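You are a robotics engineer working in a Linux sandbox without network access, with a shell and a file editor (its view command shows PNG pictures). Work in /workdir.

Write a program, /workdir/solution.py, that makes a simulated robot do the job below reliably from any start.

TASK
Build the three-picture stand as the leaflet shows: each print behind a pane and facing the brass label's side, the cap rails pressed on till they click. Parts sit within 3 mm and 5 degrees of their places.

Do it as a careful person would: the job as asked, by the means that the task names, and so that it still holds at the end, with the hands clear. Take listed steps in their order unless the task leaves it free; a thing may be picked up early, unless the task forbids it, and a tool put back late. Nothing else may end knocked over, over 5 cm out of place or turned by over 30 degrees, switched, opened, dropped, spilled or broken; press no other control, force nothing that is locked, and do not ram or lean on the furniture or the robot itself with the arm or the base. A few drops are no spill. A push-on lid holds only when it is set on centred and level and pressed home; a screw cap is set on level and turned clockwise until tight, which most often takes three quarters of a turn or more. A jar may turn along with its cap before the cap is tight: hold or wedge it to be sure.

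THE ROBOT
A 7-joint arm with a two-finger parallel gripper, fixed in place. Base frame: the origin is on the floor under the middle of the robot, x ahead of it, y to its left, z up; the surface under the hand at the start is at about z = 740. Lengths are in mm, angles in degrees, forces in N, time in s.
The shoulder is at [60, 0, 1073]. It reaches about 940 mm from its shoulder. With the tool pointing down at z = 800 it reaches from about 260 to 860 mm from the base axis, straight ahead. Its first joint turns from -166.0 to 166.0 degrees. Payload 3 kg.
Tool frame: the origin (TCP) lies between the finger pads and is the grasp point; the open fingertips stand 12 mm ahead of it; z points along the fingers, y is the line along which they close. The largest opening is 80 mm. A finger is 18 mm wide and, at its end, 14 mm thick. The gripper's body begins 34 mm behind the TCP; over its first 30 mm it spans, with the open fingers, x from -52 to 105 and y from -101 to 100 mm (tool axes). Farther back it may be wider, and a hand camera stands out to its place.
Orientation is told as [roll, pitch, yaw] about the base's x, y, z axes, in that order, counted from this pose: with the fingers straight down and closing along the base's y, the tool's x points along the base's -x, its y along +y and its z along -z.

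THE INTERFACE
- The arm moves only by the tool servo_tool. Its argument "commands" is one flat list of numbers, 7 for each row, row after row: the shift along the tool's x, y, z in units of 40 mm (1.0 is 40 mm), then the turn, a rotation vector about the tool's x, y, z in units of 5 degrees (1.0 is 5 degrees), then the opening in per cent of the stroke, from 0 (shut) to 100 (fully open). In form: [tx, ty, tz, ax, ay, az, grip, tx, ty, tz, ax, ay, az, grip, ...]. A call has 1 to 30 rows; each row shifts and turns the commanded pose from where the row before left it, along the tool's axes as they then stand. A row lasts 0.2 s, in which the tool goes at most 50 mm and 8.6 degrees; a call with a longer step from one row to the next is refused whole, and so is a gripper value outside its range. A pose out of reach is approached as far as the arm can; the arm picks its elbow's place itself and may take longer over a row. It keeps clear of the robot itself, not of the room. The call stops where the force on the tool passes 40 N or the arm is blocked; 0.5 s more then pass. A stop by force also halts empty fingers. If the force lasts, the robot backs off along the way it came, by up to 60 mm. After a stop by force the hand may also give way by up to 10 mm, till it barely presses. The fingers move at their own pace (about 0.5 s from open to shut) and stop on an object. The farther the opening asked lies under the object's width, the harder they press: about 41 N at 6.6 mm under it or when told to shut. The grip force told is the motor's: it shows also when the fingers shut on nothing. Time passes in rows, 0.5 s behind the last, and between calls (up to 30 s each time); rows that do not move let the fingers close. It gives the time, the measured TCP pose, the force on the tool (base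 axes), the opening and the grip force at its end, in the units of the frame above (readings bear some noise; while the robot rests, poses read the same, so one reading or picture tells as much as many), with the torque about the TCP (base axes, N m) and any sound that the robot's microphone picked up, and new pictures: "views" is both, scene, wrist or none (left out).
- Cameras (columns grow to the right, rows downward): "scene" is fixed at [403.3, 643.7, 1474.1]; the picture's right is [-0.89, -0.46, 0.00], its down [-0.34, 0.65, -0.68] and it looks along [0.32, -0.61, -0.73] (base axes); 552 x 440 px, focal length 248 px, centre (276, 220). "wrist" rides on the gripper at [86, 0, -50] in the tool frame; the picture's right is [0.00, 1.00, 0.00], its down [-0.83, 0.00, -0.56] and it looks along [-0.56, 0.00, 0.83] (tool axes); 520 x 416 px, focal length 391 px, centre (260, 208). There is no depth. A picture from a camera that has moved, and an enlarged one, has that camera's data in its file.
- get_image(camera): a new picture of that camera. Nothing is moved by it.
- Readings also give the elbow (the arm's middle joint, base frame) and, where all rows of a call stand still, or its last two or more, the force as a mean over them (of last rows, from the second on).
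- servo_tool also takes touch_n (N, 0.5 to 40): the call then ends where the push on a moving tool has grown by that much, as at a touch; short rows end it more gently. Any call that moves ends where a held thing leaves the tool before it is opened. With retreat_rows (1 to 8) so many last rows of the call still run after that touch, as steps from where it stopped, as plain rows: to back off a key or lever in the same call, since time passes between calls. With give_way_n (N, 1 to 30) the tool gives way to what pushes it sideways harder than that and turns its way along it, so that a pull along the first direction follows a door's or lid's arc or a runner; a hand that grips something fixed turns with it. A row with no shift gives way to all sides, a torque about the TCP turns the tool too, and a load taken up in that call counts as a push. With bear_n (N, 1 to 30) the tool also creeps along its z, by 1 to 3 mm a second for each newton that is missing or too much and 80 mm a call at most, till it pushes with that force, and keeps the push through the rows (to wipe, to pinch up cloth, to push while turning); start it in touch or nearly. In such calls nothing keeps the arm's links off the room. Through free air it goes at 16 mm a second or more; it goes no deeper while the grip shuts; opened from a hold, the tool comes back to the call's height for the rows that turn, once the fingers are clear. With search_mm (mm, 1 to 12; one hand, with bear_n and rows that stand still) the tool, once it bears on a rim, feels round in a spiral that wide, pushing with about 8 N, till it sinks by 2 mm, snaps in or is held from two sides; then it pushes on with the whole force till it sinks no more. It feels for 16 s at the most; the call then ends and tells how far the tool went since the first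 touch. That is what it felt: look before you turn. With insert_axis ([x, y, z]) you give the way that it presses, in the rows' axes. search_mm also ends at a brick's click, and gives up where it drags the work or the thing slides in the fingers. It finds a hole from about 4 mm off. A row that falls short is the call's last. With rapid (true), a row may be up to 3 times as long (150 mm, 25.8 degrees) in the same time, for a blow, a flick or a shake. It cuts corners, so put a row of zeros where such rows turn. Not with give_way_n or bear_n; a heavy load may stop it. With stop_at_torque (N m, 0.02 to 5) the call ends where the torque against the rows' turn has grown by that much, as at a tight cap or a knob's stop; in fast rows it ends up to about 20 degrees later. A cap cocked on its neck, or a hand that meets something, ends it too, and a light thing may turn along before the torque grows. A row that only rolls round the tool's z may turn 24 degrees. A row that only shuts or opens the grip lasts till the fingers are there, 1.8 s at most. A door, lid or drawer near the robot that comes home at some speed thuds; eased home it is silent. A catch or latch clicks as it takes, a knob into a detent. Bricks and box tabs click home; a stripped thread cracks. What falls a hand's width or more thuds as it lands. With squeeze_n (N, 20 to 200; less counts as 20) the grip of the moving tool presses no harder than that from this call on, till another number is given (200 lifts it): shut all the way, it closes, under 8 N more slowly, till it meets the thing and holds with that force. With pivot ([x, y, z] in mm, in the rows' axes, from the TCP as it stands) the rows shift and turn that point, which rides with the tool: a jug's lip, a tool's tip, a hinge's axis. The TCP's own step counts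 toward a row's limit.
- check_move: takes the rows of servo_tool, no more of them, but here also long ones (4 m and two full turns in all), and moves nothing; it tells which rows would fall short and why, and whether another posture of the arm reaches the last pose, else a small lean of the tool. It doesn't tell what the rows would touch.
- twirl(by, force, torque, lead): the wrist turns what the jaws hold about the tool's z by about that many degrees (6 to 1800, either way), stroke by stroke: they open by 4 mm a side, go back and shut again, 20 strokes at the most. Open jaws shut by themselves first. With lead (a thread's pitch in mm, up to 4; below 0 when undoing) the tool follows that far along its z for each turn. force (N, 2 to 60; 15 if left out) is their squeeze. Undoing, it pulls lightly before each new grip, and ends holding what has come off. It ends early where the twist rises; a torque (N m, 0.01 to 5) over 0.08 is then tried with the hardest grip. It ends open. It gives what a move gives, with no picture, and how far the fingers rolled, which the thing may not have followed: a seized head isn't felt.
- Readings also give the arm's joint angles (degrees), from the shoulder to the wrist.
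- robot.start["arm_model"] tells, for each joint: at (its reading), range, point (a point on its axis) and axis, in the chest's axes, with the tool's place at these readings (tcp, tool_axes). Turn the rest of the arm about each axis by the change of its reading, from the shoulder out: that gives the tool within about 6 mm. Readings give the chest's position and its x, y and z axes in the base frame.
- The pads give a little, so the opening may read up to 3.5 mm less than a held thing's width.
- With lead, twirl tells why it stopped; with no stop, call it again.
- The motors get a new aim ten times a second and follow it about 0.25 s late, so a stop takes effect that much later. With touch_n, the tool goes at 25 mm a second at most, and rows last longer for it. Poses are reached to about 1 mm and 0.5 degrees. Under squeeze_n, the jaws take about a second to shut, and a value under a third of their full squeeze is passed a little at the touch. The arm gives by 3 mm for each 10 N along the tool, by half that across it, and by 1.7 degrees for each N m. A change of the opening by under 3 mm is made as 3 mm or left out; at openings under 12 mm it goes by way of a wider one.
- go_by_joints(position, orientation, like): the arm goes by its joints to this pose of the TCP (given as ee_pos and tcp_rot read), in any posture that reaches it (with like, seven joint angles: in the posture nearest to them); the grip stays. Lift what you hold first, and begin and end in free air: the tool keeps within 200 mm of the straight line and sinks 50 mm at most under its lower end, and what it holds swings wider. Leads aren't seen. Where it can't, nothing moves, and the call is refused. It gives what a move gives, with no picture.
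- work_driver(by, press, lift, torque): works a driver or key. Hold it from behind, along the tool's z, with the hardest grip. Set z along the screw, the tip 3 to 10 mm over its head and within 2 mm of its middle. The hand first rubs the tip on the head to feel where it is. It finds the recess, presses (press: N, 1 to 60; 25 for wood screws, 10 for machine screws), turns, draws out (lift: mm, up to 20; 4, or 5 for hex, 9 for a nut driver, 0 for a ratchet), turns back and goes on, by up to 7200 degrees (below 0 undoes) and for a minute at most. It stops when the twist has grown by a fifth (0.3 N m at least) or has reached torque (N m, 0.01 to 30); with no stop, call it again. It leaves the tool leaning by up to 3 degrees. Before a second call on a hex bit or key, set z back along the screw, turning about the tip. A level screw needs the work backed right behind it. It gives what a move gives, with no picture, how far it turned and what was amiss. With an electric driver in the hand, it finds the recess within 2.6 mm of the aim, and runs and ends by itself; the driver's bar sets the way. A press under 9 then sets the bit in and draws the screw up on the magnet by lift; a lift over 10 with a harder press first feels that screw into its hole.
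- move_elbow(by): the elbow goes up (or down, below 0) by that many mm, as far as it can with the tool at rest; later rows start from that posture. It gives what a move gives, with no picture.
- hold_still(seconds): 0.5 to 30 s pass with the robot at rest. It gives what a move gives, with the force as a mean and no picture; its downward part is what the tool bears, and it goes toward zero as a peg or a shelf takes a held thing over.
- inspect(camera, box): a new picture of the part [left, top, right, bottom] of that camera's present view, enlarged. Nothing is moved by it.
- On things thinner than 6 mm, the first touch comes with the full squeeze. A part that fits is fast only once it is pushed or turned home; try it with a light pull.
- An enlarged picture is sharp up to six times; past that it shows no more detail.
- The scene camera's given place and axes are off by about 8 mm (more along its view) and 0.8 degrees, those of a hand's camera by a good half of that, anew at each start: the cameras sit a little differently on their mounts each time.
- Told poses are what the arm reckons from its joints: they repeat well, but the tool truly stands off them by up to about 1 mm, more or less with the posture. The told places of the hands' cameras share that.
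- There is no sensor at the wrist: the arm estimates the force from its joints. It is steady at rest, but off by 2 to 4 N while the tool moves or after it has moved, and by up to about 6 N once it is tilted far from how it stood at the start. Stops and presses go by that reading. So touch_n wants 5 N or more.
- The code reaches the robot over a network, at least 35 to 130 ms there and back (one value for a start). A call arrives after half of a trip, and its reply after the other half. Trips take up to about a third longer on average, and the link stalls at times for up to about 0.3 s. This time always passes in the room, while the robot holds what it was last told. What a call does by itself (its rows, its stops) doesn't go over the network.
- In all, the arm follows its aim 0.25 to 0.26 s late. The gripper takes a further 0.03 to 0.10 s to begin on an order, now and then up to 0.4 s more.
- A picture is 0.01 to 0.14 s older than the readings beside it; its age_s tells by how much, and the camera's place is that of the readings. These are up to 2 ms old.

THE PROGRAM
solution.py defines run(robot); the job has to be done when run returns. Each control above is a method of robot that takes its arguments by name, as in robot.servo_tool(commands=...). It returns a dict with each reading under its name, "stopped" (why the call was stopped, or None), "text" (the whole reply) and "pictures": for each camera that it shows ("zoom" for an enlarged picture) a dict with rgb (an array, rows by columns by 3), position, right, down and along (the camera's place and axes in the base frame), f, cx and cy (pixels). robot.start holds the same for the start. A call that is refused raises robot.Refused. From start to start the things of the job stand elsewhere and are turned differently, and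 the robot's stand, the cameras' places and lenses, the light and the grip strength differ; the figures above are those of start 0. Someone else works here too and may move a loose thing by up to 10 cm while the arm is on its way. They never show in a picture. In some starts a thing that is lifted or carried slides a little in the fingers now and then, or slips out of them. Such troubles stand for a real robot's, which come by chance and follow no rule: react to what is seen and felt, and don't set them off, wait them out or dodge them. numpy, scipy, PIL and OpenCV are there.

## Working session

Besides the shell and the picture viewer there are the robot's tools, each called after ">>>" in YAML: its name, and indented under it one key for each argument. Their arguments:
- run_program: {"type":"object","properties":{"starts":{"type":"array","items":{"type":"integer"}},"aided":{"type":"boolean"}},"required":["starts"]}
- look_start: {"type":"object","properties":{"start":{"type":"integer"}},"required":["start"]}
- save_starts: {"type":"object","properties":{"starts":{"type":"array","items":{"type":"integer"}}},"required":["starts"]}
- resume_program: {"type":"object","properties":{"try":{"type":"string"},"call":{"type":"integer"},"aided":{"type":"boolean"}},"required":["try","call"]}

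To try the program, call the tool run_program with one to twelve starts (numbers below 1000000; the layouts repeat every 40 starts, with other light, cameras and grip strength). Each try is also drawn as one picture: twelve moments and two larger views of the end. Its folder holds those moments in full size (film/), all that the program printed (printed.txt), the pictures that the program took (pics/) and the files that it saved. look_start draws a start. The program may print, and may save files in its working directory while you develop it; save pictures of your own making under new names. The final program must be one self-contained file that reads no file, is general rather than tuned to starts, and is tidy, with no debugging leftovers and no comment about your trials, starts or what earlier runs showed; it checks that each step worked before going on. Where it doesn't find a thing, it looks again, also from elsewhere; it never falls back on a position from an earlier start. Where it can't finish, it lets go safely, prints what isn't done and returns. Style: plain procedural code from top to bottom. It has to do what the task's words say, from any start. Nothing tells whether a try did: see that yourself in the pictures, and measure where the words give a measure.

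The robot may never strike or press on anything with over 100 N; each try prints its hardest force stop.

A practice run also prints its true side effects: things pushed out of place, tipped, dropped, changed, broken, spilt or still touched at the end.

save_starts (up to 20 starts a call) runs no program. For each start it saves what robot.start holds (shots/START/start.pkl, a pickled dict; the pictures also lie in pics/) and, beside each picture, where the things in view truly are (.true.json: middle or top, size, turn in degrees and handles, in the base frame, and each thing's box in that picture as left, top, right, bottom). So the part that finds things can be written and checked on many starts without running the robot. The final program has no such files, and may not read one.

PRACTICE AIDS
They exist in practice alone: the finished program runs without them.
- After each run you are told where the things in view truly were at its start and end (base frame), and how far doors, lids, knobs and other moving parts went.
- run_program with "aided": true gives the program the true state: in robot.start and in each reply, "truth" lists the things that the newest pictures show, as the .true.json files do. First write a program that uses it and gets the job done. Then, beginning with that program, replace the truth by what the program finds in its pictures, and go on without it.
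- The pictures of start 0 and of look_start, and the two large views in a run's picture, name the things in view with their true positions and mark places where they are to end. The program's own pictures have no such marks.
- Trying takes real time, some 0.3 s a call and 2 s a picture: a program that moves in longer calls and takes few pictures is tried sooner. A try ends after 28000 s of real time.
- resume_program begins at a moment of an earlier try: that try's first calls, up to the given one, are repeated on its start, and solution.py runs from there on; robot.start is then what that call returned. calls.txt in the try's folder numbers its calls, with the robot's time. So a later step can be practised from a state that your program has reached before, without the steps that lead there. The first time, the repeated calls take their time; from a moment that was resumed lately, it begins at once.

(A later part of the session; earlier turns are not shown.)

View /workdir/runs/050_start111/film.png

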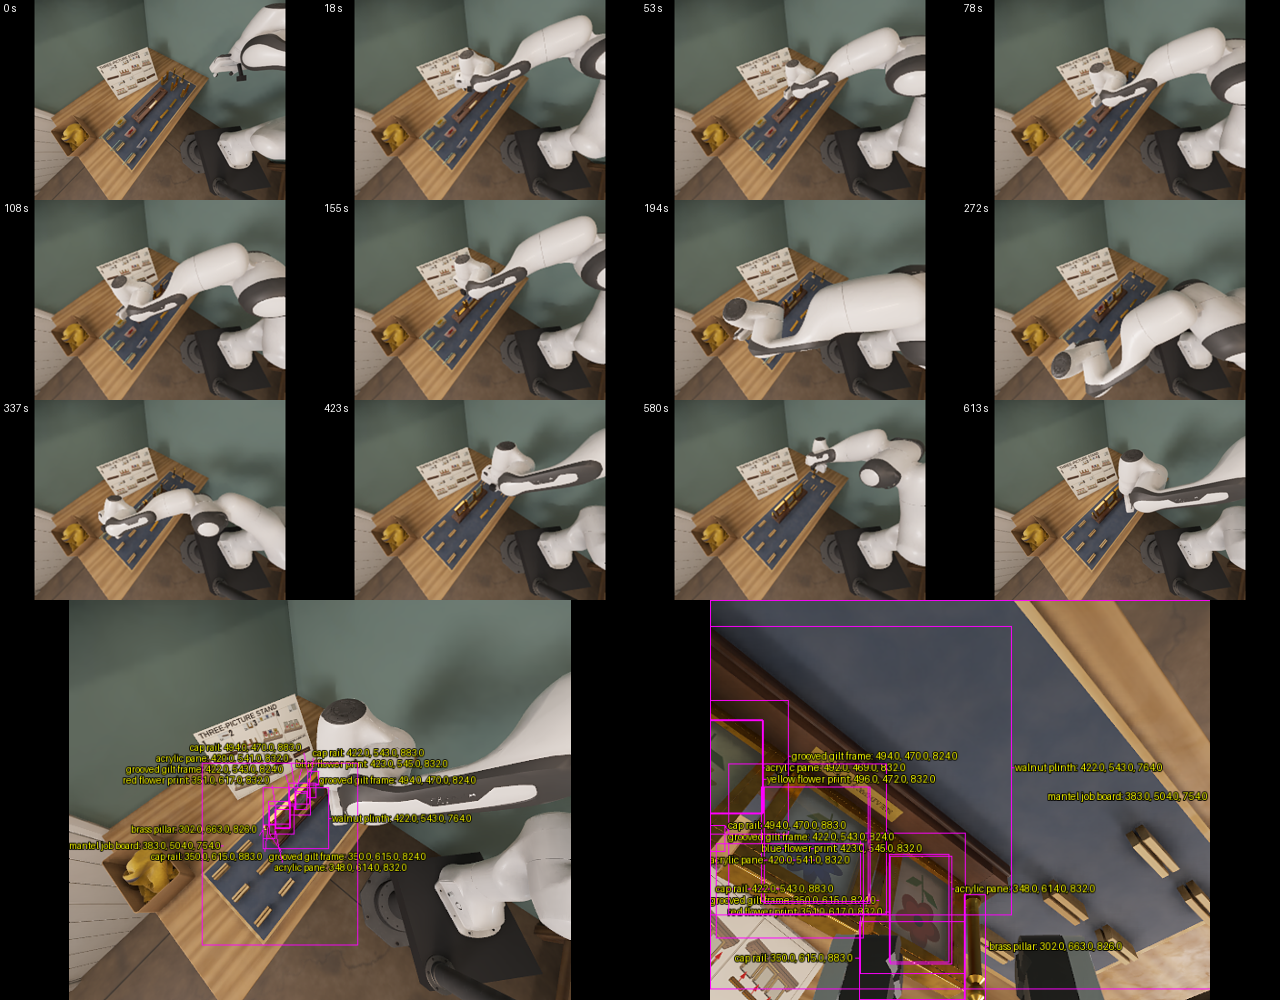

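>>> run_program:
  starts: [116,117,118,119,120,121,122,123,124,125,126,127]

```text
start 116: the program ran to its end; ended at 532 s after 339 calls; force stops 0; side effects: none; picture: runs/051_start116/film.png
truly, at the start (base frame, mm): grooved gilt frame middle [613.0, 358.0, 808.0], turned -45.0 degrees; red flower print middle [161.0, 656.0, 799.0], turned -45.0 degrees; acrylic pane middle [161.0, 812.0, 799.0], turned -45.0 degrees; grooved gilt frame middle [535.0, 281.0, 808.0], turned -45.0 degrees; blue flower print middle [84.0, 579.0, 799.0], turned -45.0 degrees; acrylic pane middle [84.0, 734.0, 799.0], turned -45.0 degrees; grooved gilt frame middle [458.0, 203.0, 808.0], turned -45.0 degrees; yellow flower print middle [239.0, 734.0, 799.0], turned -45.0 degrees; acrylic pane middle [6.0, 656.0, 799.0], turned -45.0 degrees; brass pillar middle [670.0, 260.0, 810.0], turned -45.0 degrees; brass pillar middle [599.0, 189.0, 810.0], turned -45.0 degrees; cap rail middle [196.0, 493.0, 756.0], turned -41.0 degrees; cap rail middle [284.0, 404.0, 756.0], turned -48.0 degrees; cap rail middle [370.0, 337.0, 756.0], turned -92.0 degrees; mantel job board middle [348.0, 468.0, 754.0], turned -45.0 degrees; walnut plinth middle [387.0, 507.0, 764.0], turned -45.0 degrees
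truly, at the end (base frame, mm): grooved gilt frame middle [315.0, 580.0, 824.0], turned -45.0 degrees; red flower print middle [317.0, 581.0, 832.0], turned -45.0 degrees; acrylic pane middle [458.0, 433.0, 832.0], turned -45.0 degrees; grooved gilt frame middle [387.0, 507.0, 824.0], turned -45.0 degrees; blue flower print middle [389.0, 509.0, 832.0], turned -45.0 degrees; acrylic pane middle [386.0, 506.0, 832.0], turned -45.0 degrees; grooved gilt frame middle [459.0, 434.0, 824.0], turned -45.0 degrees; yellow flower print middle [461.0, 436.0, 832.0], turned -45.0 degrees; acrylic pane middle [313.0, 578.0, 832.0], turned -45.0 degrees; brass pillar middle [507.0, 387.0, 826.0], turned -45.0 degrees; brass pillar middle [266.0, 627.0, 826.0], turned -45.0 degrees; cap rail middle [315.0, 580.0, 883.0], turned -45.0 degrees; cap rail middle [387.0, 507.0, 883.0], turned -45.0 degrees; cap rail middle [459.0, 434.0, 883.0], turned -45.0 degrees; mantel job board middle [348.0, 468.0, 754.0], turned -45.0 degrees; walnut plinth middle [387.0, 507.0, 764.0], turned -45.0 degrees
The stand is built.

start 117: the program ran to its end; ended at 568 s after 360 calls; force stops 0; side effects: none; picture: runs/051_start117/film.png
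truly, at the start (base frame, mm): grooved gilt frame middle [684.0, 359.0, 808.0], turned -45.0 degrees; red flower print middle [232.0, 656.0, 799.0], turned -45.0 degrees; acrylic pane middle [232.0, 812.0, 799.0], turned -45.0 degrees; grooved gilt frame middle [606.0, 281.0, 808.0], turned -45.0 degrees; blue flower print middle [154.0, 579.0, 799.0], turned -45.0 degrees; acrylic pane middle [154.0, 734.0, 799.0], turned -45.0 degrees; grooved gilt frame middle [528.0, 203.0, 808.0], turned -45.0 degrees; yellow flower print middle [310.0, 734.0, 799.0], turned -45.0 degrees; acrylic pane middle [77.0, 656.0, 799.0], turned -45.0 degrees; brass pillar middle [740.0, 260.0, 810.0], turned -45.0 degrees; brass pillar middle [670.0, 189.0, 810.0], turned -45.0 degrees; cap rail middle [272.0, 481.0, 756.0], turned 80.0 degrees; cap rail middle [375.0, 401.0, 756.0], turned -30.0 degrees; cap rail middle [443.0, 316.0, 756.0], turned -43.0 degrees; mantel job board middle [419.0, 468.0, 754.0], turned -45.0 degrees; walnut plinth middle [457.0, 507.0, 764.0], turned -45.0 degrees
truly, at the end (base frame, mm): grooved gilt frame middle [385.0, 580.0, 824.0], turned -45.0 degrees; red flower print middle [387.0, 581.0, 832.0], turned -45.0 degrees; acrylic pane middle [528.0, 434.0, 832.0], turned -45.0 degrees; grooved gilt frame middle [457.0, 507.0, 824.0], turned -45.0 degrees; blue flower print middle [459.0, 509.0, 832.0], turned -45.0 degrees; acrylic pane middle [456.0, 506.0, 832.0], turned -45.0 degrees; grooved gilt frame middle [530.0, 435.0, 824.0], turned -45.0 degrees; yellow flower print middle [531.0, 437.0, 832.0], turned -45.0 degrees; acrylic pane middle [384.0, 578.0, 832.0], turned -45.0 degrees; brass pillar middle [578.0, 387.0, 826.0], turned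 -45.0 degrees; brass pillar middle [337.0, 627.0, 826.0], turned -45.0 degrees; cap rail middle [385.0, 580.0, 883.0], turned 135.0 degrees; cap rail middle [457.0, 507.0, 883.0], turned -45.0 degrees; cap rail middle [530.0, 435.0, 883.0], turned -45.0 degrees; mantel job board middle [419.0, 468.0, 754.0], turned -45.0 degrees; walnut plinth middle [458.0, 507.0, 764.0], turned -45.0 degrees
The stand is built.

start 118: the program ran to its end; ended at 540 s after 339 calls; force stops 0; side effects: none; picture: runs/051_start118/film.png
truly, at the start (base frame, mm): grooved gilt frame middle [578.0, 323.0, 808.0], turned -45.0 degrees; red flower print middle [126.0, 621.0, 799.0], turned -45.0 degrees; acrylic pane middle [126.0, 777.0, 799.0], turned -45.0 degrees; grooved gilt frame middle [500.0, 245.0, 808.0], turned -45.0 degrees; blue flower print middle [48.0, 543.0, 799.0], turned -45.0 degrees; acrylic pane middle [48.0, 699.0, 799.0], turned -45.0 degrees; grooved gilt frame middle [422.0, 168.0, 808.0], turned -45.0 degrees; yellow flower print middle [204.0, 699.0, 799.0], turned -45.0 degrees; acrylic pane middle [-29.0, 621.0, 799.0], turned -45.0 degrees; brass pillar middle [634.0, 224.0, 810.0], turned -45.0 degrees; brass pillar middle [564.0, 153.0, 810.0], turned -45.0 degrees; cap rail middle [145.0, 473.0, 756.0], turned -160.0 degrees; cap rail middle [233.0, 378.0, 756.0], turned 48.0 degrees; cap rail middle [337.0, 281.0, 756.0], turned -43.0 degrees; walnut plinth middle [351.0, 472.0, 764.0], turned -45.0 degrees; mantel job board middle [313.0, 433.0, 754.0], turned -45.0 degrees
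truly, at the end (base frame, mm): grooved gilt frame middle [279.0, 544.0, 824.0], turned -45.0 degrees; red flower print middle [281.0, 546.0, 832.0], turned -45.0 degrees; acrylic pane middle [422.0, 398.0, 832.0], turned -45.0 degrees; grooved gilt frame middle [352.0, 472.0, 824.0], turned -45.0 degrees; blue flower print middle [353.0, 474.0, 832.0], turned -45.0 degrees; acrylic pane middle [350.0, 470.0, 832.0], turned -45.0 degrees; grooved gilt frame middle [423.0, 400.0, 824.0], turned -45.0 degrees; yellow flower print middle [425.0, 402.0, 832.0], turned -45.0 degrees; acrylic pane middle [277.0, 543.0, 832.0], turned -45.0 degrees; brass pillar middle [472.0, 352.0, 826.0], turned -45.0 degrees; brass pillar middle [231.0, 592.0, 826.0], turned -45.0 degrees; cap rail middle [279.0, 544.0, 883.0], turned -45.0 degrees; cap rail middle [352.0, 472.0, 883.0], turned 135.0 degrees; cap rail middle [423.0, 400.0, 883.0], turned -45.0 degrees; mantel job board middle [313.0, 433.0, 754.0], turned -45.0 degrees; walnut plinth middle [351.0, 472.0, 764.0], turned -45.0 degrees
The stand is built.

start 119: the program ran to its end; ended at 509 s after 325 calls; force stops 0; side effects: none; picture: runs/051_start119/film.png
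truly, at the start (base frame, mm): grooved gilt frame middle [578.0, 323.0, 808.0], turned -45.0 degrees; red flower print middle [126.0, 621.0, 799.0], turned -45.0 degrees; acrylic pane middle [126.0, 777.0, 799.0], turned -45.0 degrees; grooved gilt frame middle [500.0, 245.0, 808.0], turned -45.0 degrees; blue flower print middle [48.0, 543.0, 799.0], turned -45.0 degrees; acrylic pane middle [48.0, 699.0, 799.0], turned -45.0 degrees; grooved gilt frame middle [422.0, 168.0, 808.0], turned -45.0 degrees; yellow flower print middle [204.0, 699.0, 799.0], turned -45.0 degrees; acrylic pane middle [-29.0, 621.0, 799.0], turned -45.0 degrees; brass pillar middle [634.0, 224.0, 810.0], turned -45.0 degrees; brass pillar middle [564.0, 153.0, 810.0], turned -45.0 degrees; cap rail middle [161.0, 457.0, 756.0], turned -41.0 degrees; cap rail middle [250.0, 380.0, 756.0], turned 1.0 degrees; cap rail middle [337.0, 281.0, 756.0], turned -43.0 degrees; mantel job board middle [313.0, 433.0, 754.0], turned -45.0 degrees; walnut plinth middle [351.0, 472.0, 764.0], turned -45.0 degrees
truly, at the end (base frame, mm): grooved gilt frame middle [279.0, 544.0, 824.0], turned -45.0 degrees; red flower print middle [281.0, 546.0, 832.0], turned -45.0 degrees; acrylic pane middle [422.0, 399.0, 832.0], turned -45.0 degrees; grooved gilt frame middle [351.0, 472.0, 824.0], turned -45.0 degrees; blue flower print middle [353.0, 474.0, 832.0], turned -45.0 degrees; acrylic pane middle [350.0, 471.0, 832.0], turned -45.0 degrees; grooved gilt frame middle [423.0, 400.0, 824.0], turned -45.0 degrees; yellow flower print middle [425.0, 402.0, 832.0], turned -45.0 degrees; acrylic pane middle [278.0, 543.0, 832.0], turned -45.0 degrees; brass pillar middle [472.0, 352.0, 826.0], turned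 -45.0 degrees; brass pillar middle [231.0, 592.0, 826.0], turned -45.0 degrees; cap rail middle [279.0, 544.0, 883.0], turned -45.0 degrees; cap rail middle [351.0, 472.0, 883.0], turned 135.0 degrees; cap rail middle [423.0, 400.0, 883.0], turned -45.0 degrees; mantel job board middle [313.0, 433.0, 754.0], turned -45.0 degrees; walnut plinth middle [351.0, 472.0, 764.0], turned -45.0 degrees
The stand is built.

start 120: the program ran to its end; ended at 581 s after 355 calls; force stops 0; side effects: none; picture: runs/051_start120/film.png
truly, at the start (base frame, mm): grooved gilt frame middle [737.0, -180.0, 808.0], turned -90.0 degrees; red flower print middle [628.0, 350.0, 799.0], turned -90.0 degrees; acrylic pane middle [738.0, 460.0, 799.0], turned -90.0 degrees; grooved gilt frame middle [627.0, -180.0, 808.0], turned -90.0 degrees; blue flower print middle [518.0, 350.0, 799.0], turned -90.0 degrees; acrylic pane middle [628.0, 460.0, 799.0], turned -90.0 degrees; grooved gilt frame middle [517.0, -180.0, 808.0], turned -90.0 degrees; yellow flower print middle [738.0, 350.0, 799.0], turned -90.0 degrees; acrylic pane middle [518.0, 460.0, 799.0], turned -90.0 degrees; brass pillar middle [707.0, -290.0, 810.0], turned -90.0 degrees; brass pillar middle [607.0, -290.0, 810.0], turned -90.0 degrees; cap rail middle [528.0, 216.0, 756.0], turned 107.0 degrees; cap rail middle [539.0, 64.0, 756.0], turned 57.0 degrees; cap rail middle [532.0, -58.0, 756.0], turned -38.0 degrees; mantel job board middle [627.0, 85.0, 754.0], turned -90.0 degrees; walnut plinth middle [682.0, 85.0, 764.0], turned -90.0 degrees
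truly, at the end (base frame, mm): grooved gilt frame middle [682.0, 187.0, 824.0], turned -90.0 degrees; red flower print middle [684.0, 187.0, 832.0], turned -90.0 degrees; acrylic pane middle [680.0, -17.0, 832.0], turned -90.0 degrees; grooved gilt frame middle [682.0, 85.0, 824.0], turned -90.0 degrees; blue flower print middle [684.0, 85.0, 832.0], turned -90.0 degrees; acrylic pane middle [680.0, 85.0, 832.0], turned -90.0 degrees; grooved gilt frame middle [682.0, -17.0, 824.0], turned -90.0 degrees; yellow flower print middle [685.0, -17.0, 832.0], turned -90.0 degrees; acrylic pane middle [680.0, 187.0, 832.0], turned -90.0 degrees; brass pillar middle [682.0, -85.0, 826.0], turned -90.0 degrees; brass pillar middle [682.0, 255.0, 826.0], turned -90.0 degrees; cap rail middle [682.0, 187.0, 883.0], turned 90.0 degrees; cap rail middle [682.0, 85.0, 883.0], turned 90.0 degrees; cap rail middle [682.0, -17.0, 883.0], turned 90.0 degrees; mantel job board middle [627.0, 85.0, 754.0], turned -90.0 degrees; walnut plinth middle [682.0, 85.0, 764.0], turned -90.0 degrees
The stand is built.

start 121: the program ran to its end; ended at 570 s after 349 calls; force stops 0; side effects: none; picture: runs/051_start121/film.png
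truly, at the start (base frame, mm): grooved gilt frame middle [719.0, 394.0, 808.0], turned -45.0 degrees; red flower print middle [268.0, 692.0, 799.0], turned -45.0 degrees; acrylic pane middle [268.0, 847.0, 799.0], turned -45.0 degrees; grooved gilt frame middle [641.0, 316.0, 808.0], turned -45.0 degrees; blue flower print middle [190.0, 614.0, 799.0], turned -45.0 degrees; acrylic pane middle [190.0, 770.0, 799.0], turned -45.0 degrees; grooved gilt frame middle [564.0, 238.0, 808.0], turned -45.0 degrees; yellow flower print middle [345.0, 770.0, 799.0], turned -45.0 degrees; acrylic pane middle [112.0, 692.0, 799.0], turned -45.0 degrees; brass pillar middle [776.0, 295.0, 810.0], turned -45.0 degrees; brass pillar middle [705.0, 224.0, 810.0], turned -45.0 degrees; cap rail middle [302.0, 528.0, 756.0], turned -41.0 degrees; cap rail middle [402.0, 408.0, 756.0], turned -141.0 degrees; cap rail middle [479.0, 351.0, 756.0], turned -43.0 degrees
truly, at the end (base frame, mm): grooved gilt frame middle [421.0, 615.0, 824.0], turned -45.0 degrees; red flower print middle [423.0, 617.0, 832.0], turned -45.0 degrees; acrylic pane middle [564.0, 469.0, 832.0], turned -45.0 degrees; grooved gilt frame middle [493.0, 542.0, 824.0], turned -45.0 degrees; blue flower print middle [495.0, 544.0, 832.0], turned -45.0 degrees; acrylic pane middle [492.0, 540.0, 832.0], turned -45.0 degrees; grooved gilt frame middle [565.0, 470.0, 824.0], turned -45.0 degrees; yellow flower print middle [567.0, 472.0, 832.0], turned -45.0 degrees; acrylic pane middle [420.0, 613.0, 832.0], turned -45.0 degrees; brass pillar middle [613.0, 422.0, 826.0], turned -45.0 degrees; brass pillar middle [373.0, 663.0, 826.0], turned -45.0 degrees; cap rail middle [421.0, 615.0, 883.0], turned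 -45.0 degrees; cap rail middle [493.0, 542.0, 883.0], turned -45.0 degrees; cap rail middle [565.0, 470.0, 883.0], turned -45.0 degrees; mantel job board middle [454.0, 504.0, 754.0], turned -45.0 degrees; walnut plinth middle [493.0, 543.0, 764.0], turned -45.0 degrees
The stand is built.

start 122: the program ran to its end; ended at 412 s after 265 calls; force stops 0; side effects: none; picture: runs/051_start122/film.png
truly, at the start (base frame, mm): grooved gilt frame middle [613.0, 288.0, 808.0], turned -45.0 degrees; red flower print middle [161.0, 586.0, 799.0], turned -45.0 degrees; acrylic pane middle [161.0, 741.0, 799.0], turned -45.0 degrees; grooved gilt frame middle [535.0, 210.0, 808.0], turned -45.0 degrees; blue flower print middle [84.0, 508.0, 799.0], turned -45.0 degrees; acrylic pane middle [84.0, 664.0, 799.0], turned -45.0 degrees; grooved gilt frame middle [457.0, 132.0, 808.0], turned -45.0 degrees; yellow flower print middle [239.0, 664.0, 799.0], turned -45.0 degrees; acrylic pane middle [6.0, 586.0, 799.0], turned -45.0 degrees; brass pillar middle [670.0, 189.0, 810.0], turned -45.0 degrees; brass pillar middle [599.0, 118.0, 810.0], turned -45.0 degrees; cap rail middle [176.0, 428.0, 756.0], turned -161.0 degrees; cap rail middle [284.0, 334.0, 756.0], turned -48.0 degrees; cap rail middle [386.0, 225.0, 756.0], turned 102.0 degrees
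truly, at the end (base frame, mm): grooved gilt frame middle [315.0, 509.0, 824.0], turned -45.0 degrees; red flower print middle [316.0, 511.0, 832.0], turned -45.0 degrees; acrylic pane middle [458.0, 362.0, 832.0], turned -45.0 degrees; grooved gilt frame middle [387.0, 436.0, 824.0], turned -45.0 degrees; blue flower print middle [389.0, 438.0, 832.0], turned -45.0 degrees; acrylic pane middle [386.0, 435.0, 832.0], turned -45.0 degrees; grooved gilt frame middle [459.0, 364.0, 824.0], turned -45.0 degrees; yellow flower print middle [461.0, 365.0, 832.0], turned -45.0 degrees; acrylic pane middle [313.0, 507.0, 832.0], turned -45.0 degrees; cap rail middle [315.0, 509.0, 883.0], turned -45.0 degrees; cap rail middle [386.0, 439.0, 887.0], turned -44.0 degrees; cap rail middle [386.0, 225.0, 756.0], turned 102.0 degrees; mantel job board middle [348.0, 397.0, 754.0], turned -45.0 degrees; walnut plinth middle [387.0, 436.0, 764.0], turned -45.0 degrees; leaflet middle [576.0, 582.0, 873.0], turned -42.0 degrees
Stopped: the cap rail did not click. Not done: cap rails, pillars.

start 123: the program ran to its end; ended at 531 s after 345 calls; force stops 0; side effects: none; picture: runs/051_start123/film.png
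truly, at the start (base frame, mm): grooved gilt frame middle [578.0, 323.0, 808.0], turned -45.0 degrees; red flower print middle [126.0, 621.0, 799.0], turned -45.0 degrees; acrylic pane middle [126.0, 777.0, 799.0], turned -45.0 degrees; grooved gilt frame middle [500.0, 245.0, 808.0], turned -45.0 degrees; blue flower print middle [48.0, 543.0, 799.0], turned -45.0 degrees; acrylic pane middle [48.0, 699.0, 799.0], turned -45.0 degrees; grooved gilt frame middle [422.0, 168.0, 808.0], turned -45.0 degrees; yellow flower print middle [204.0, 699.0, 799.0], turned -45.0 degrees; acrylic pane middle [-29.0, 621.0, 799.0], turned -45.0 degrees; brass pillar middle [634.0, 224.0, 810.0], turned -45.0 degrees; brass pillar middle [564.0, 153.0, 810.0], turned -45.0 degrees; cap rail middle [161.0, 457.0, 756.0], turned -41.0 degrees; cap rail middle [258.0, 359.0, 756.0], turned 133.0 degrees; cap rail middle [337.0, 281.0, 756.0], turned -43.0 degrees
truly, at the end (base frame, mm): grooved gilt frame middle [279.0, 544.0, 824.0], turned -45.0 degrees; red flower print middle [281.0, 546.0, 832.0], turned -45.0 degrees; acrylic pane middle [422.0, 398.0, 832.0], turned -45.0 degrees; grooved gilt frame middle [351.0, 472.0, 824.0], turned -45.0 degrees; blue flower print middle [353.0, 474.0, 832.0], turned -45.0 degrees; acrylic pane middle [350.0, 470.0, 832.0], turned -45.0 degrees; grooved gilt frame middle [423.0, 400.0, 824.0], turned -45.0 degrees; yellow flower print middle [424.0, 401.0, 832.0], turned -45.0 degrees; acrylic pane middle [278.0, 543.0, 832.0], turned -45.0 degrees; brass pillar middle [472.0, 352.0, 826.0], turned -45.0 degrees; brass pillar middle [231.0, 592.0, 826.0], turned -45.0 degrees; cap rail middle [279.0, 544.0, 883.0], turned -45.0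 degrees; cap rail middle [351.0, 472.0, 883.0], turned 135.0 degrees; cap rail middle [423.0, 400.0, 883.0], turned -45.0 degrees; mantel job board middle [313.0, 433.0, 754.0], turned -45.0 degrees; walnut plinth middle [351.0, 472.0, 764.0], turned -45.0 degrees
The stand is built.

start 124: the program ran to its end; ended at 503 s after 332 calls; force stops 0; side effects: none; picture: runs/051_start124/film.png
truly, at the start (base frame, mm): grooved gilt frame middle [719.0, 252.0, 808.0], turned -45.0 degrees; red flower print middle [268.0, 550.0, 799.0], turned -45.0 degrees; acrylic pane middle [268.0, 706.0, 799.0], turned -45.0 degrees; grooved gilt frame middle [641.0, 175.0, 808.0], turned -45.0 degrees; blue flower print middle [190.0, 473.0, 799.0], turned -45.0 degrees; acrylic pane middle [190.0, 628.0, 799.0], turned -45.0 degrees; grooved gilt frame middle [564.0, 97.0, 808.0], turned -45.0 degrees; yellow flower print middle [345.0, 628.0, 799.0], turned -45.0 degrees; acrylic pane middle [112.0, 550.0, 799.0], turned -45.0 degrees; brass pillar middle [776.0, 153.0, 810.0], turned -45.0 degrees; brass pillar middle [705.0, 83.0, 810.0], turned -45.0 degrees; cap rail middle [302.0, 387.0, 756.0], turned -41.0 degrees; cap rail middle [397.0, 272.0, 756.0], turned -118.0 degrees; cap rail middle [479.0, 210.0, 756.0], turned -43.0 degrees; mantel job board middle [454.0, 362.0, 754.0], turned -45.0 degrees; walnut plinth middle [493.0, 401.0, 764.0], turned -45.0 degrees
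truly, at the end (base frame, mm): grooved gilt frame middle [421.0, 474.0, 824.0], turned -45.0 degrees; red flower print middle [423.0, 475.0, 832.0], turned -45.0 degrees; acrylic pane middle [563.0, 328.0, 832.0], turned -45.0 degrees; grooved gilt frame middle [493.0, 401.0, 824.0], turned -45.0 degrees; blue flower print middle [495.0, 403.0, 832.0], turned -45.0 degrees; acrylic pane middle [492.0, 400.0, 832.0], turned -45.0 degrees; grooved gilt frame middle [565.0, 329.0, 824.0], turned -45.0 degrees; yellow flower print middle [566.0, 331.0, 832.0], turned -45.0 degrees; acrylic pane middle [419.0, 472.0, 832.0], turned -45.0 degrees; brass pillar middle [613.0, 281.0, 826.0], turned -45.0 degrees; brass pillar middle [373.0, 521.0, 826.0], turned -45.0 degrees; cap rail middle [421.0, 474.0, 883.0], turned -45.0 degrees; cap rail middle [493.0, 401.0, 883.0], turned -45.0 degrees; cap rail middle [565.0, 329.0, 883.0], turned -45.0 degrees; mantel job board middle [454.0, 362.0, 754.0], turned -45.0 degrees; walnut plinth middle [493.0, 401.0, 764.0], turned -45.0 degrees
The stand is built.

start 125: the program ran to its end; ended at 353 s after 218 calls; force stops 1, the hardest at 40 N; side effects: none; picture: runs/051_start125/film.png
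truly, at the start (base frame, mm): grooved gilt frame middle [719.0, 394.0, 808.0], turned -45.0 degrees; red flower print middle [268.0, 692.0, 799.0], turned -45.0 degrees; acrylic pane middle [268.0, 847.0, 799.0], turned -45.0 degrees; grooved gilt frame middle [641.0, 316.0, 808.0], turned -45.0 degrees; blue flower print middle [190.0, 614.0, 799.0], turned -45.0 degrees; acrylic pane middle [190.0, 770.0, 799.0], turned -45.0 degrees; grooved gilt frame middle [564.0, 238.0, 808.0], turned -45.0 degrees; yellow flower print middle [345.0, 770.0, 799.0], turned -45.0 degrees; acrylic pane middle [112.0, 692.0, 799.0], turned -45.0 degrees; brass pillar middle [776.0, 295.0, 810.0], turned -45.0 degrees; brass pillar middle [705.0, 224.0, 810.0], turned -45.0 degrees; cap rail middle [302.0, 528.0, 756.0], turned -41.0 degrees; cap rail middle [406.0, 433.0, 756.0], turned -153.0 degrees; cap rail middle [456.0, 356.0, 756.0], turned -171.0 degrees
truly, at the end (base frame, mm): grooved gilt frame middle [421.0, 615.0, 824.0], turned -45.0 degrees; red flower print middle [422.0, 617.0, 832.0], turned -45.0 degrees; acrylic pane middle [461.0, 426.0, 764.0], turned 43.0 degrees; grooved gilt frame middle [493.0, 542.0, 824.0], turned -45.0 degrees; blue flower print middle [495.0, 544.0, 832.0], turned -44.0 degrees; acrylic pane middle [491.0, 541.0, 832.0], turned -44.0 degrees; grooved gilt frame middle [565.0, 471.0, 824.0], turned -45.0 degrees; yellow flower print middle [567.0, 473.0, 832.0], turned -45.0 degrees; acrylic pane middle [419.0, 613.0, 832.0], turned -45.0 degrees; cap rail middle [302.0, 528.0, 756.0], turned -41.0 degrees; cap rail middle [406.0, 432.0, 756.0], turned -152.0 degrees; cap rail middle [456.0, 356.0, 756.0], turned -171.0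 degrees; mantel job board middle [454.0, 503.0, 754.0], turned -45.0 degrees; walnut plinth middle [493.0, 542.0, 764.0], turned -45.0 degrees
Stopped: the pane does not go into the near holder. Not done: panes, cap rails, pillars.

start 126: the program ran to its end; ended at 651 s after 444 calls; force stops 0; side effects: none; picture: runs/051_start126/film.png
truly, at the start (base frame, mm): grooved gilt frame middle [380.0, 637.0, 808.0], turned 0.0 degrees; red flower print middle [-150.0, 528.0, 799.0], turned 0.0 degrees; acrylic pane middle [-260.0, 638.0, 799.0], turned 0.0 degrees; grooved gilt frame middle [380.0, 527.0, 808.0], turned 0.0 degrees; blue flower print middle [-150.0, 418.0, 799.0], turned 0.0 degrees; acrylic pane middle [-260.0, 528.0, 799.0], turned 0.0 degrees; grooved gilt frame middle [380.0, 417.0, 808.0], turned 0.0 degrees; yellow flower print middle [-150.0, 638.0, 799.0], turned 0.0 degrees; acrylic pane middle [-260.0, 418.0, 799.0], turned 0.0 degrees; brass pillar middle [490.0, 607.0, 810.0], turned 0.0 degrees; brass pillar middle [490.0, 507.0, 810.0], turned 0.0 degrees; cap rail middle [-10.0, 437.0, 756.0], turned 4.0 degrees; cap rail middle [104.0, 450.0, 756.0], turned -178.0 degrees; cap rail middle [240.0, 437.0, 756.0], turned 2.0 degrees; mantel job board middle [115.0, 527.0, 754.0], turned 0.0 degrees; walnut plinth middle [115.0, 582.0, 764.0], turned 0.0 degrees
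truly, at the end (base frame, mm): grooved gilt frame middle [13.0, 582.0, 824.0], turned 0.0 degrees; red flower print middle [13.0, 584.0, 832.0], turned 0.0 degrees; acrylic pane middle [217.0, 580.0, 832.0], turned 0.0 degrees; grooved gilt frame middle [115.0, 582.0, 824.0], turned 0.0 degrees; blue flower print middle [116.0, 585.0, 832.0], turned 0.0 degrees; acrylic pane middle [115.0, 581.0, 832.0], turned 0.0 degrees; grooved gilt frame middle [217.0, 582.0, 824.0], turned 0.0 degrees; yellow flower print middle [217.0, 585.0, 832.0], turned 0.0 degrees; acrylic pane middle [13.0, 580.0, 832.0], turned 0.0 degrees; brass pillar middle [285.0, 582.0, 826.0], turned 0.0 degrees; brass pillar middle [-55.0, 582.0, 826.0], turned 0.0 degrees; cap rail middle [13.0, 582.0, 883.0], turned 0.0 degrees; cap rail middle [115.0, 582.0, 883.0], turned 180.0 degrees; cap rail middle [217.0, 582.0, 883.0], turned 0.0 degrees; mantel job board middle [115.0, 527.0, 754.0], turned 0.0 degrees; walnut plinth middle [115.0, 582.0, 764.0], turned 0.0 degrees
The stand is built.

start 127: the program ran to its end; ended at 573 s after 364 calls; force stops 0; side effects: none; picture: runs/051_start127/film.png
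truly, at the start (base frame, mm): grooved gilt frame middle [648.0, 394.0, 808.0], turned -45.0 degrees; red flower print middle [197.0, 692.0, 799.0], turned -45.0 degrees; acrylic pane middle [197.0, 847.0, 799.0], turned -45.0 degrees; grooved gilt frame middle [571.0, 316.0, 808.0], turned -45.0 degrees; blue flower print middle [119.0, 614.0, 799.0], turned -45.0 degrees; acrylic pane middle [119.0, 770.0, 799.0], turned -45.0 degrees; grooved gilt frame middle [493.0, 238.0, 808.0], turned -45.0 degrees; yellow flower print middle [275.0, 770.0, 799.0], turned -45.0 degrees; acrylic pane middle [41.0, 692.0, 799.0], turned -45.0 degrees; brass pillar middle [705.0, 295.0, 810.0], turned -45.0 degrees; brass pillar middle [634.0, 224.0, 810.0], turned -45.0 degrees; cap rail middle [218.0, 533.0, 756.0], turned 84.0 degrees; cap rail middle [324.0, 421.0, 756.0], turned -125.0 degrees; cap rail middle [408.0, 351.0, 756.0], turned -43.0 degrees
truly, at the end (base frame, mm): grooved gilt frame middle [350.0, 615.0, 824.0], turned -45.0 degrees; red flower print middle [352.0, 616.0, 832.0], turned -45.0 degrees; acrylic pane middle [493.0, 469.0, 832.0], turned -45.0 degrees; grooved gilt frame middle [422.0, 542.0, 824.0], turned -45.0 degrees; blue flower print middle [424.0, 544.0, 832.0], turned -45.0 degrees; acrylic pane middle [421.0, 541.0, 832.0], turned -45.0 degrees; grooved gilt frame middle [494.0, 471.0, 824.0], turned -45.0 degrees; yellow flower print middle [496.0, 472.0, 832.0], turned -45.0 degrees; acrylic pane middle [348.0, 613.0, 832.0], turned -45.0 degrees; brass pillar middle [542.0, 422.0, 826.0], turned -45.0 degrees; brass pillar middle [302.0, 663.0, 826.0], turned -45.0 degrees; cap rail middle [350.0, 615.0, 883.0], turned 135.0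 degrees; cap rail middle [422.0, 542.0, 883.0], turned -45.0 degrees; cap rail middle [494.0, 471.0, 883.0], turned -45.0 degrees; mantel job board middle [383.0, 504.0, 754.0], turned -45.0 degrees; walnut plinth middle [422.0, 542.0, 764.0], turned -45.0 degrees
The stand is built.
```

```bash
cd /workdir; ls; ls runs | tail -30; wc -l src/*.py; cat build.sh; cat src/a_base.py
```

```text
__pycache__
build.sh
dev
final.py
good_v2.py
good_v3.py
lay.py
lay2.py
pics
runs
shots
solution.py
src
src_v1
start0
048_start95
048_start96
048_start97
048_start98
048_start99
049_start98
050_start104
050_start105
050_start106
050_start107
050_start108
050_start109
050_start110
050_start111
050_start112
050_start113
050_start114
050_start115
051_start116
051_start117
051_start118
051_start119
051_start120
051_start121
051_start122
051_start123
051_start124
051_start125
051_start126
051_start127
  278 src/a_base.py
  230 src/b_find.py
  297 src/c_job.py
  805 total
#!/bin/sh
cd /workdir
cat src/a_base.py src/b_find.py src/c_job.py > final.py
if [ "$1" = final ]; then cp final.py solution.py; else cat final.py dev/hooks.py "$@" > solution.py; fi
python3 -m py_compile solution.py && wc -l final.py
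"""Build the three-picture stand: frames, prints, panes, cap rails, pillars.

Places are given in the board's frame, whose origin is on the felt under the middle of the
plinth: u runs along the plinth, v away from the label's side, z up. Poses are 4 x 4 matrices.
"""
from itertools import product
from types import SimpleNamespace

import cv2
import numpy as np
from scipy import ndimage
from scipy.optimize import least_squares
from scipy.spatial.transform import Rotation

inv = np.linalg.inv
state = SimpleNamespace()

# The job board and its parts, in mm.
FELT_Z = 749
SLOTS = (-102, 0, 102)
PRINT_COLOURS = ('red', 'blue', 'yellow')       # slot by slot, as the leaflet shows them
HOLES = (-170, 170)
ROWS = (-165, -55, 55)                          # v of the holders, nearest first
PILLAR_ROWS = (-75, 25)
HOLDER_TOP, PLINTH_TOP, SOCKET_FLOOR, SOCKET_DEPTH = 20, 30, 16, 14
GROOVE_V, GROOVE_FLOOR = 2.2, 33
POST_TOP, TENON_TOP, SHEET_TOP, CAP_TOP, PILLAR_TOP = 126, 134, 133, 141, 139
LABEL_EDGES = np.array([[[-43, -35.3, 31], [43, -35.3, 31]], [[-43, -18.7, 31], [43, -18.7, 31]],
                        [[-45.3, -34, 31], [-45.3, -20, 31]], [[45.3, -34, 31], [45.3, -20, 31]]])
# The parts: the u of their holders, the height at which they are held, the width that the shut fingers
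# read, the opening round them, the tool's height for carrying them, the steps (u, v) in which their place
# is felt for, and their shape as boxes (middle, size) from the middle of the underside.
FRAME = SimpleNamespace(name='frame', u=265, held_at=90, width=12.7, opening=38, carry=255, nudge=(1.3, 0.8),
                        shape=[((-39.5, 0, 55), (13, 18, 110)), ((39.5, 0, 55), (13, 18, 110))])
PRINT = SimpleNamespace(name='print', u=-265, held_at=70, width=1.5, opening=26, carry=240, nudge=(1.3, 0.7),
                        shape=[((0, 0, 50), (74, 2, 100))])
PANE = SimpleNamespace(name='pane', u=-375, held_at=70, width=1.5, opening=26, carry=240, nudge=(1.3, 0.7),
                       shape=[((0, 0, 50), (74, 2, 100)), ((0, 0, 50), (70.4, 2, 100))])
CAP = SimpleNamespace(name='cap rail', held_at=14, width=17.3, opening=32, carry=185, nudge=(1.3, 0.8),
                      shape=[((0, 0, 7.5), (92, 18, 15))])
PILLAR = SimpleNamespace(name='pillar', u=375, held_at=90.5, width=11.3, opening=28, carry=260, nudge=(1.5, 1.3),
                         shape=[((0, 0, 58), (12, 1, 82))])
# What stands fixed on the felt: u, v, half the length and half the width of the plinth and the holders.
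FIXTURES = [(0, 0, 186, 44)] + [(part.u, v, 30, 18) for part in (FRAME, PRINT, PANE) for v in ROWS]

# The robot.
FINGERTIP = 12
TRAVEL_Z = 170
LONGEST_STRETCH = 708
TRIES = 4
NUDGES = sorted(((i, j) for i in range(-3, 4) for j in range(-2, 3) if i * i + 2 * j * j < 10),
                key=lambda n: 1.2 * n[0] ** 2 + n[1] ** 2)


class Unfinished(Exception):
    """A step can't be done."""


# ---------------------------------------------------------------- poses

def pose(x=0.0, y=0.0, z=0.0, rx=0.0, ry=0.0, rz=0.0):
    T = np.eye(4)
    T[:3, :3] = Rotation.from_euler('xyz', [rx, ry, rz], degrees=True).as_matrix()
    T[:3, 3] = x, y, z
    return T


def at(T, points):
    return np.asarray(points, float) @ T[:3, :3].T + T[:3, 3]


def yaw_of(T):
    return np.degrees(np.arctan2(T[1, 0], T[0, 0]))


def turn_between(A, B):
    return Rotation.from_matrix(A[:3, :3].T @ B[:3, :3]).as_rotvec(degrees=True)


def hand(u, v, z, turn=0.0, lean=0.0):
    """Tool pointing down. Unturned, it closes along v with its camera toward +u; lean tips it to look ahead."""
    return pose(u, v, z, 0, lean, turn) @ pose(rx=180)


def viewing(u, v, z, distance, turn=0.0, lean=0.0):
    """Tool pose that puts a point in the middle of the wrist picture."""
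    return hand(u, v, z, turn, lean) @ pose(0.56 * distance - 86, 0, 50 - 0.83 * distance)


def tool():
    return inv(state.board) @ pose(*state.reply['ee_pos'], *state.reply['tcp_rot']) @ pose(ry=180)


def aimed():
    return inv(state.board) @ state.aim


def stretch(T):
    """Distance from the shoulder to the wrist that a tool pose needs."""
    shoulder = at(inv(state.board @ T), [60, 0, 1073])
    return np.hypot(shoulder[2] + 207, np.hypot(shoulder[0], shoulder[1]) - 88)


# ---------------------------------------------------------------- moving

def send(rows, **options):
    for i in range(0, len(rows), 30):
        commands = [float(x) for row in rows[i:i + 30] for x in (*row, state.grip)]
        state.reply = state.robot.servo_tool(commands=commands, views='none', **options)
        state.clicked |= any(sound in state.reply['text'] for sound in ('snap', 'click'))
        if state.reply['stopped']:
            return False
    return True


def rest():
    send([np.zeros(6)] * 2)


def go(*goals, step=40.0, **options):
    """Move through the poses in straight lines; tell whether the last one was reached."""
    way = [aimed(), *goals]
    rows = []
    for A, B in zip(way, way[1:]):
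        shift, turn = at(inv(A), B[:3, 3]), turn_between(A, B)
        n = int(max(1, np.ceil(np.linalg.norm(shift) / step), np.ceil(np.linalg.norm(turn) / 8)))
        rows += [np.r_[Rotation.from_rotvec(-turn * i / n, degrees=True).apply(shift) / 40, turn / 5] / n
                 for i in range(n)]
    arrived = send(rows, **options)
    aim = way[-1]
    touched = not arrived and 'as much as was asked' in state.reply['stopped']
    if touched and abs(turn_between(tool(), aim)).max() < 3:
        line = way[-1][:3, 3] - way[-2][:3, 3]
        aim = pose(*line * ((tool() - aim)[:3, 3] @ line) / (line @ line)) @ aim
    elif not arrived:
        aim = tool()
    state.aim = state.board @ aim
    return arrived


def settle(goal):
    """Take out what is left of the servo's error."""
    for _ in range(4):
        miss = (tool() - goal)[:3, 3]
        if abs(turn_between(tool(), goal)).max() > 0.45:
            state.aim = state.board @ tool()
        elif abs(miss[:2]).max() > 0.55 or abs(miss[2]) > 1.2:
            state.aim = state.board @ pose(*0.7 * miss) @ goal
        else:
            break
        go(goal)


def feel_down(goal, force=7):
    """Go down to a pose or to a touch; give the height that is left above it."""
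    go(goal, step=4, touch_n=force)
    return tool()[2, 3] - goal[2, 3]


def travel(goal, height=TRAVEL_Z):
    """Rise to a height that clears everything, cross over and come down to the pose."""
    here = aimed()
    if np.hypot(*(goal - here)[:2, 3]) < 10 and abs(turn_between(here, goal)).max() < 10:
        return go(goal)
    way = [pose(z=max(0, height - T[2, 3])) @ T for T in (here, goal)]
    if stretch(way[0]) > LONGEST_STRETCH - 10 and here[2, 3] < height - 40:
        inward = inv(state.board)[:2, 3] - here[:2, 3]
        way[:1] = pose(z=40) @ here, pose(*25 * inward / np.linalg.norm(inward)) @ way[0]
    return go(*way, goal)


def raise_elbow():
    """The elbow drifts sideways over many moves, which takes the joints toward their ends."""
    state.reply = state.robot.move_elbow(by=300)


def grip(opening):
    state.grip = opening / 0.8
    rest()
    return state.reply['gripper_width']


def holding():
    return state.grip == 0 and state.reply['gripper_width'] > 0.6


# ---------------------------------------------------------------- pictures

def look(around=None):
    """A wrist picture with the camera's pose; enlarged to the points `around` if they are given."""
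    rest()
    camera = tool() @ state.mount
    if around is None:
        return dict(state.robot.get_image(camera='wrist')['pictures']['wrist'], pose=camera)
    whole = dict(state.robot.start['pictures']['wrist'], pose=camera)
    full = np.array(whole['rgb'].shape[1::-1])
    seen = pixels(whole, around).reshape(-1, 2)
    low, high = seen.min(0) - 25, seen.max(0) + 25
    size = full * np.clip(((high - low) / full).max(), 1 / 6, 1)
    low = np.clip((low + high - size) / 2, 0, full - size)
    box = [int(round(x)) for x in (*low, *(low + size))]
    return dict(state.robot.inspect(camera='wrist', box=box)['pictures']['zoom'], pose=camera)


def pixels(pic, points):
    p = at(inv(pic['pose']), points)
    return p[..., :2] / np.maximum(p[..., 2:], 1e-3) * pic['f'] + [pic['cx'] - 0.5, pic['cy'] - 0.5]


def rays(pic, spots):
    q = (np.asarray(spots, float) - [pic['cx'] - 0.5, pic['cy'] - 0.5]) / pic['f']
    return np.concatenate([q, np.ones_like(q[..., :1])], -1) @ pic['pose'][:3, :3].T


def logs(pic):
    return np.log(np.asarray(pic['rgb'], np.float32) + 8)


def sample(image, spots):
    spots = np.asarray(spots, np.float32)
    return cv2.remap(image, spots[..., 0], spots[..., 1], cv2.INTER_LINEAR,
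                     borderMode=cv2.BORDER_CONSTANT, borderValue=[np.nan] * 4)


def plan(pic, image, T, xs, ys):
    """The image as it lies on the x-y plane of the pose T."""
    x, y = np.meshgrid(xs, ys)
    return sample(image, pixels(pic, at(T, np.stack([x, y, 0 * x], -1))))


def peak(scores):
    return np.unravel_index(np.argmax(scores), scores.shape)


def edges_seen(pic, T, boxes, outline=False):
    """The edges of the boxes at pose T that the camera sees, or only those on their outline."""
    eye = at(inv(T), pic['pose'][:3, 3])
    edges = []
    for middle, size in boxes:
        half = np.diag(size) / 2
        for i, j, k in ((0, 1, 2), (1, 2, 0), (2, 0, 1)):
            for a, b in ((-1, -1), (-1, 1), (1, -1), (1, 1)):
                faces = int(a * (eye - middle)[i] > half[i, i]) + int(b * (eye - middle)[j] > half[j, j])
                if size[k] > 12 and (faces == 1 or faces == 2 and not outline):
                    edges.append([middle + a * half[i] + b * half[j] + c * half[k] for c in (-0.9, 0.9)])
    return np.array(edges)


def match_edges(pic, T, edges, reach, above=-1.0):
    """Shift and turn a part by up to reach = (x, y, yaw) till its edges lie on edges of the picture.

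    Gives its pose and how well the edges show, from 0 to 1. Points under the height `above` are hidden.
    """
    along = np.linspace(0, 1, 14)[:, None, None]
    points = (edges[:, 0] + along * (edges[:, 1] - edges[:, 0])).reshape(-1, 3)
    run = np.tile(np.diff(pixels(pic, at(T, edges)), axis=1)[:, 0], (len(along), 1))
    shown = at(T, points)[:, 2] > above
    points, run = points[shown], run[shown] / np.linalg.norm(run[shown], axis=1, keepdims=True)
    per_mm = pic['f'] / np.linalg.norm(T[:3, 3] - pic['pose'][:3, 3])
    image, reach = logs(pic), np.array(reach, float)
    for step in (1.5, 0.5, 0.15):
        blur = max(1.0, 0.6 * step * per_mm)
        gx, gy = (ndimage.gaussian_filter(image, (blur, blur, 0), order=o) * 2.5 * blur
                  for o in ((0, 1, 0), (1, 0, 0)))
        xs, ys, yaws = (step * np.arange(-n, n + 1) for n in np.round(reach / step))
        shifts = np.array([(x, y, 0) for x in xs for y in ys])
        best = []
        for yaw in yaws:
            spots = pixels(pic, at(T, at(pose(rz=yaw), points) + shifts[:, None]))
            x, y = sample(gx, spots), sample(gy, spots)
            across = np.linalg.norm(x * run[:, 1:] - y * run[:, :1], axis=2)
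            contrast = np.nan_to_num(across - np.linalg.norm(x * run[:, :1] + y * run[:, 1:], axis=2))
            scores = (contrast / (abs(contrast) + 0.3)).mean(1)
            best.append((scores.max(), yaw, *shifts[scores.argmax()]))
        score, yaw, x, y, _ = max(best)
        T, reach = T @ pose(x, y, rz=yaw), np.minimum(reach, 1.2 * step)
    return T, score
```

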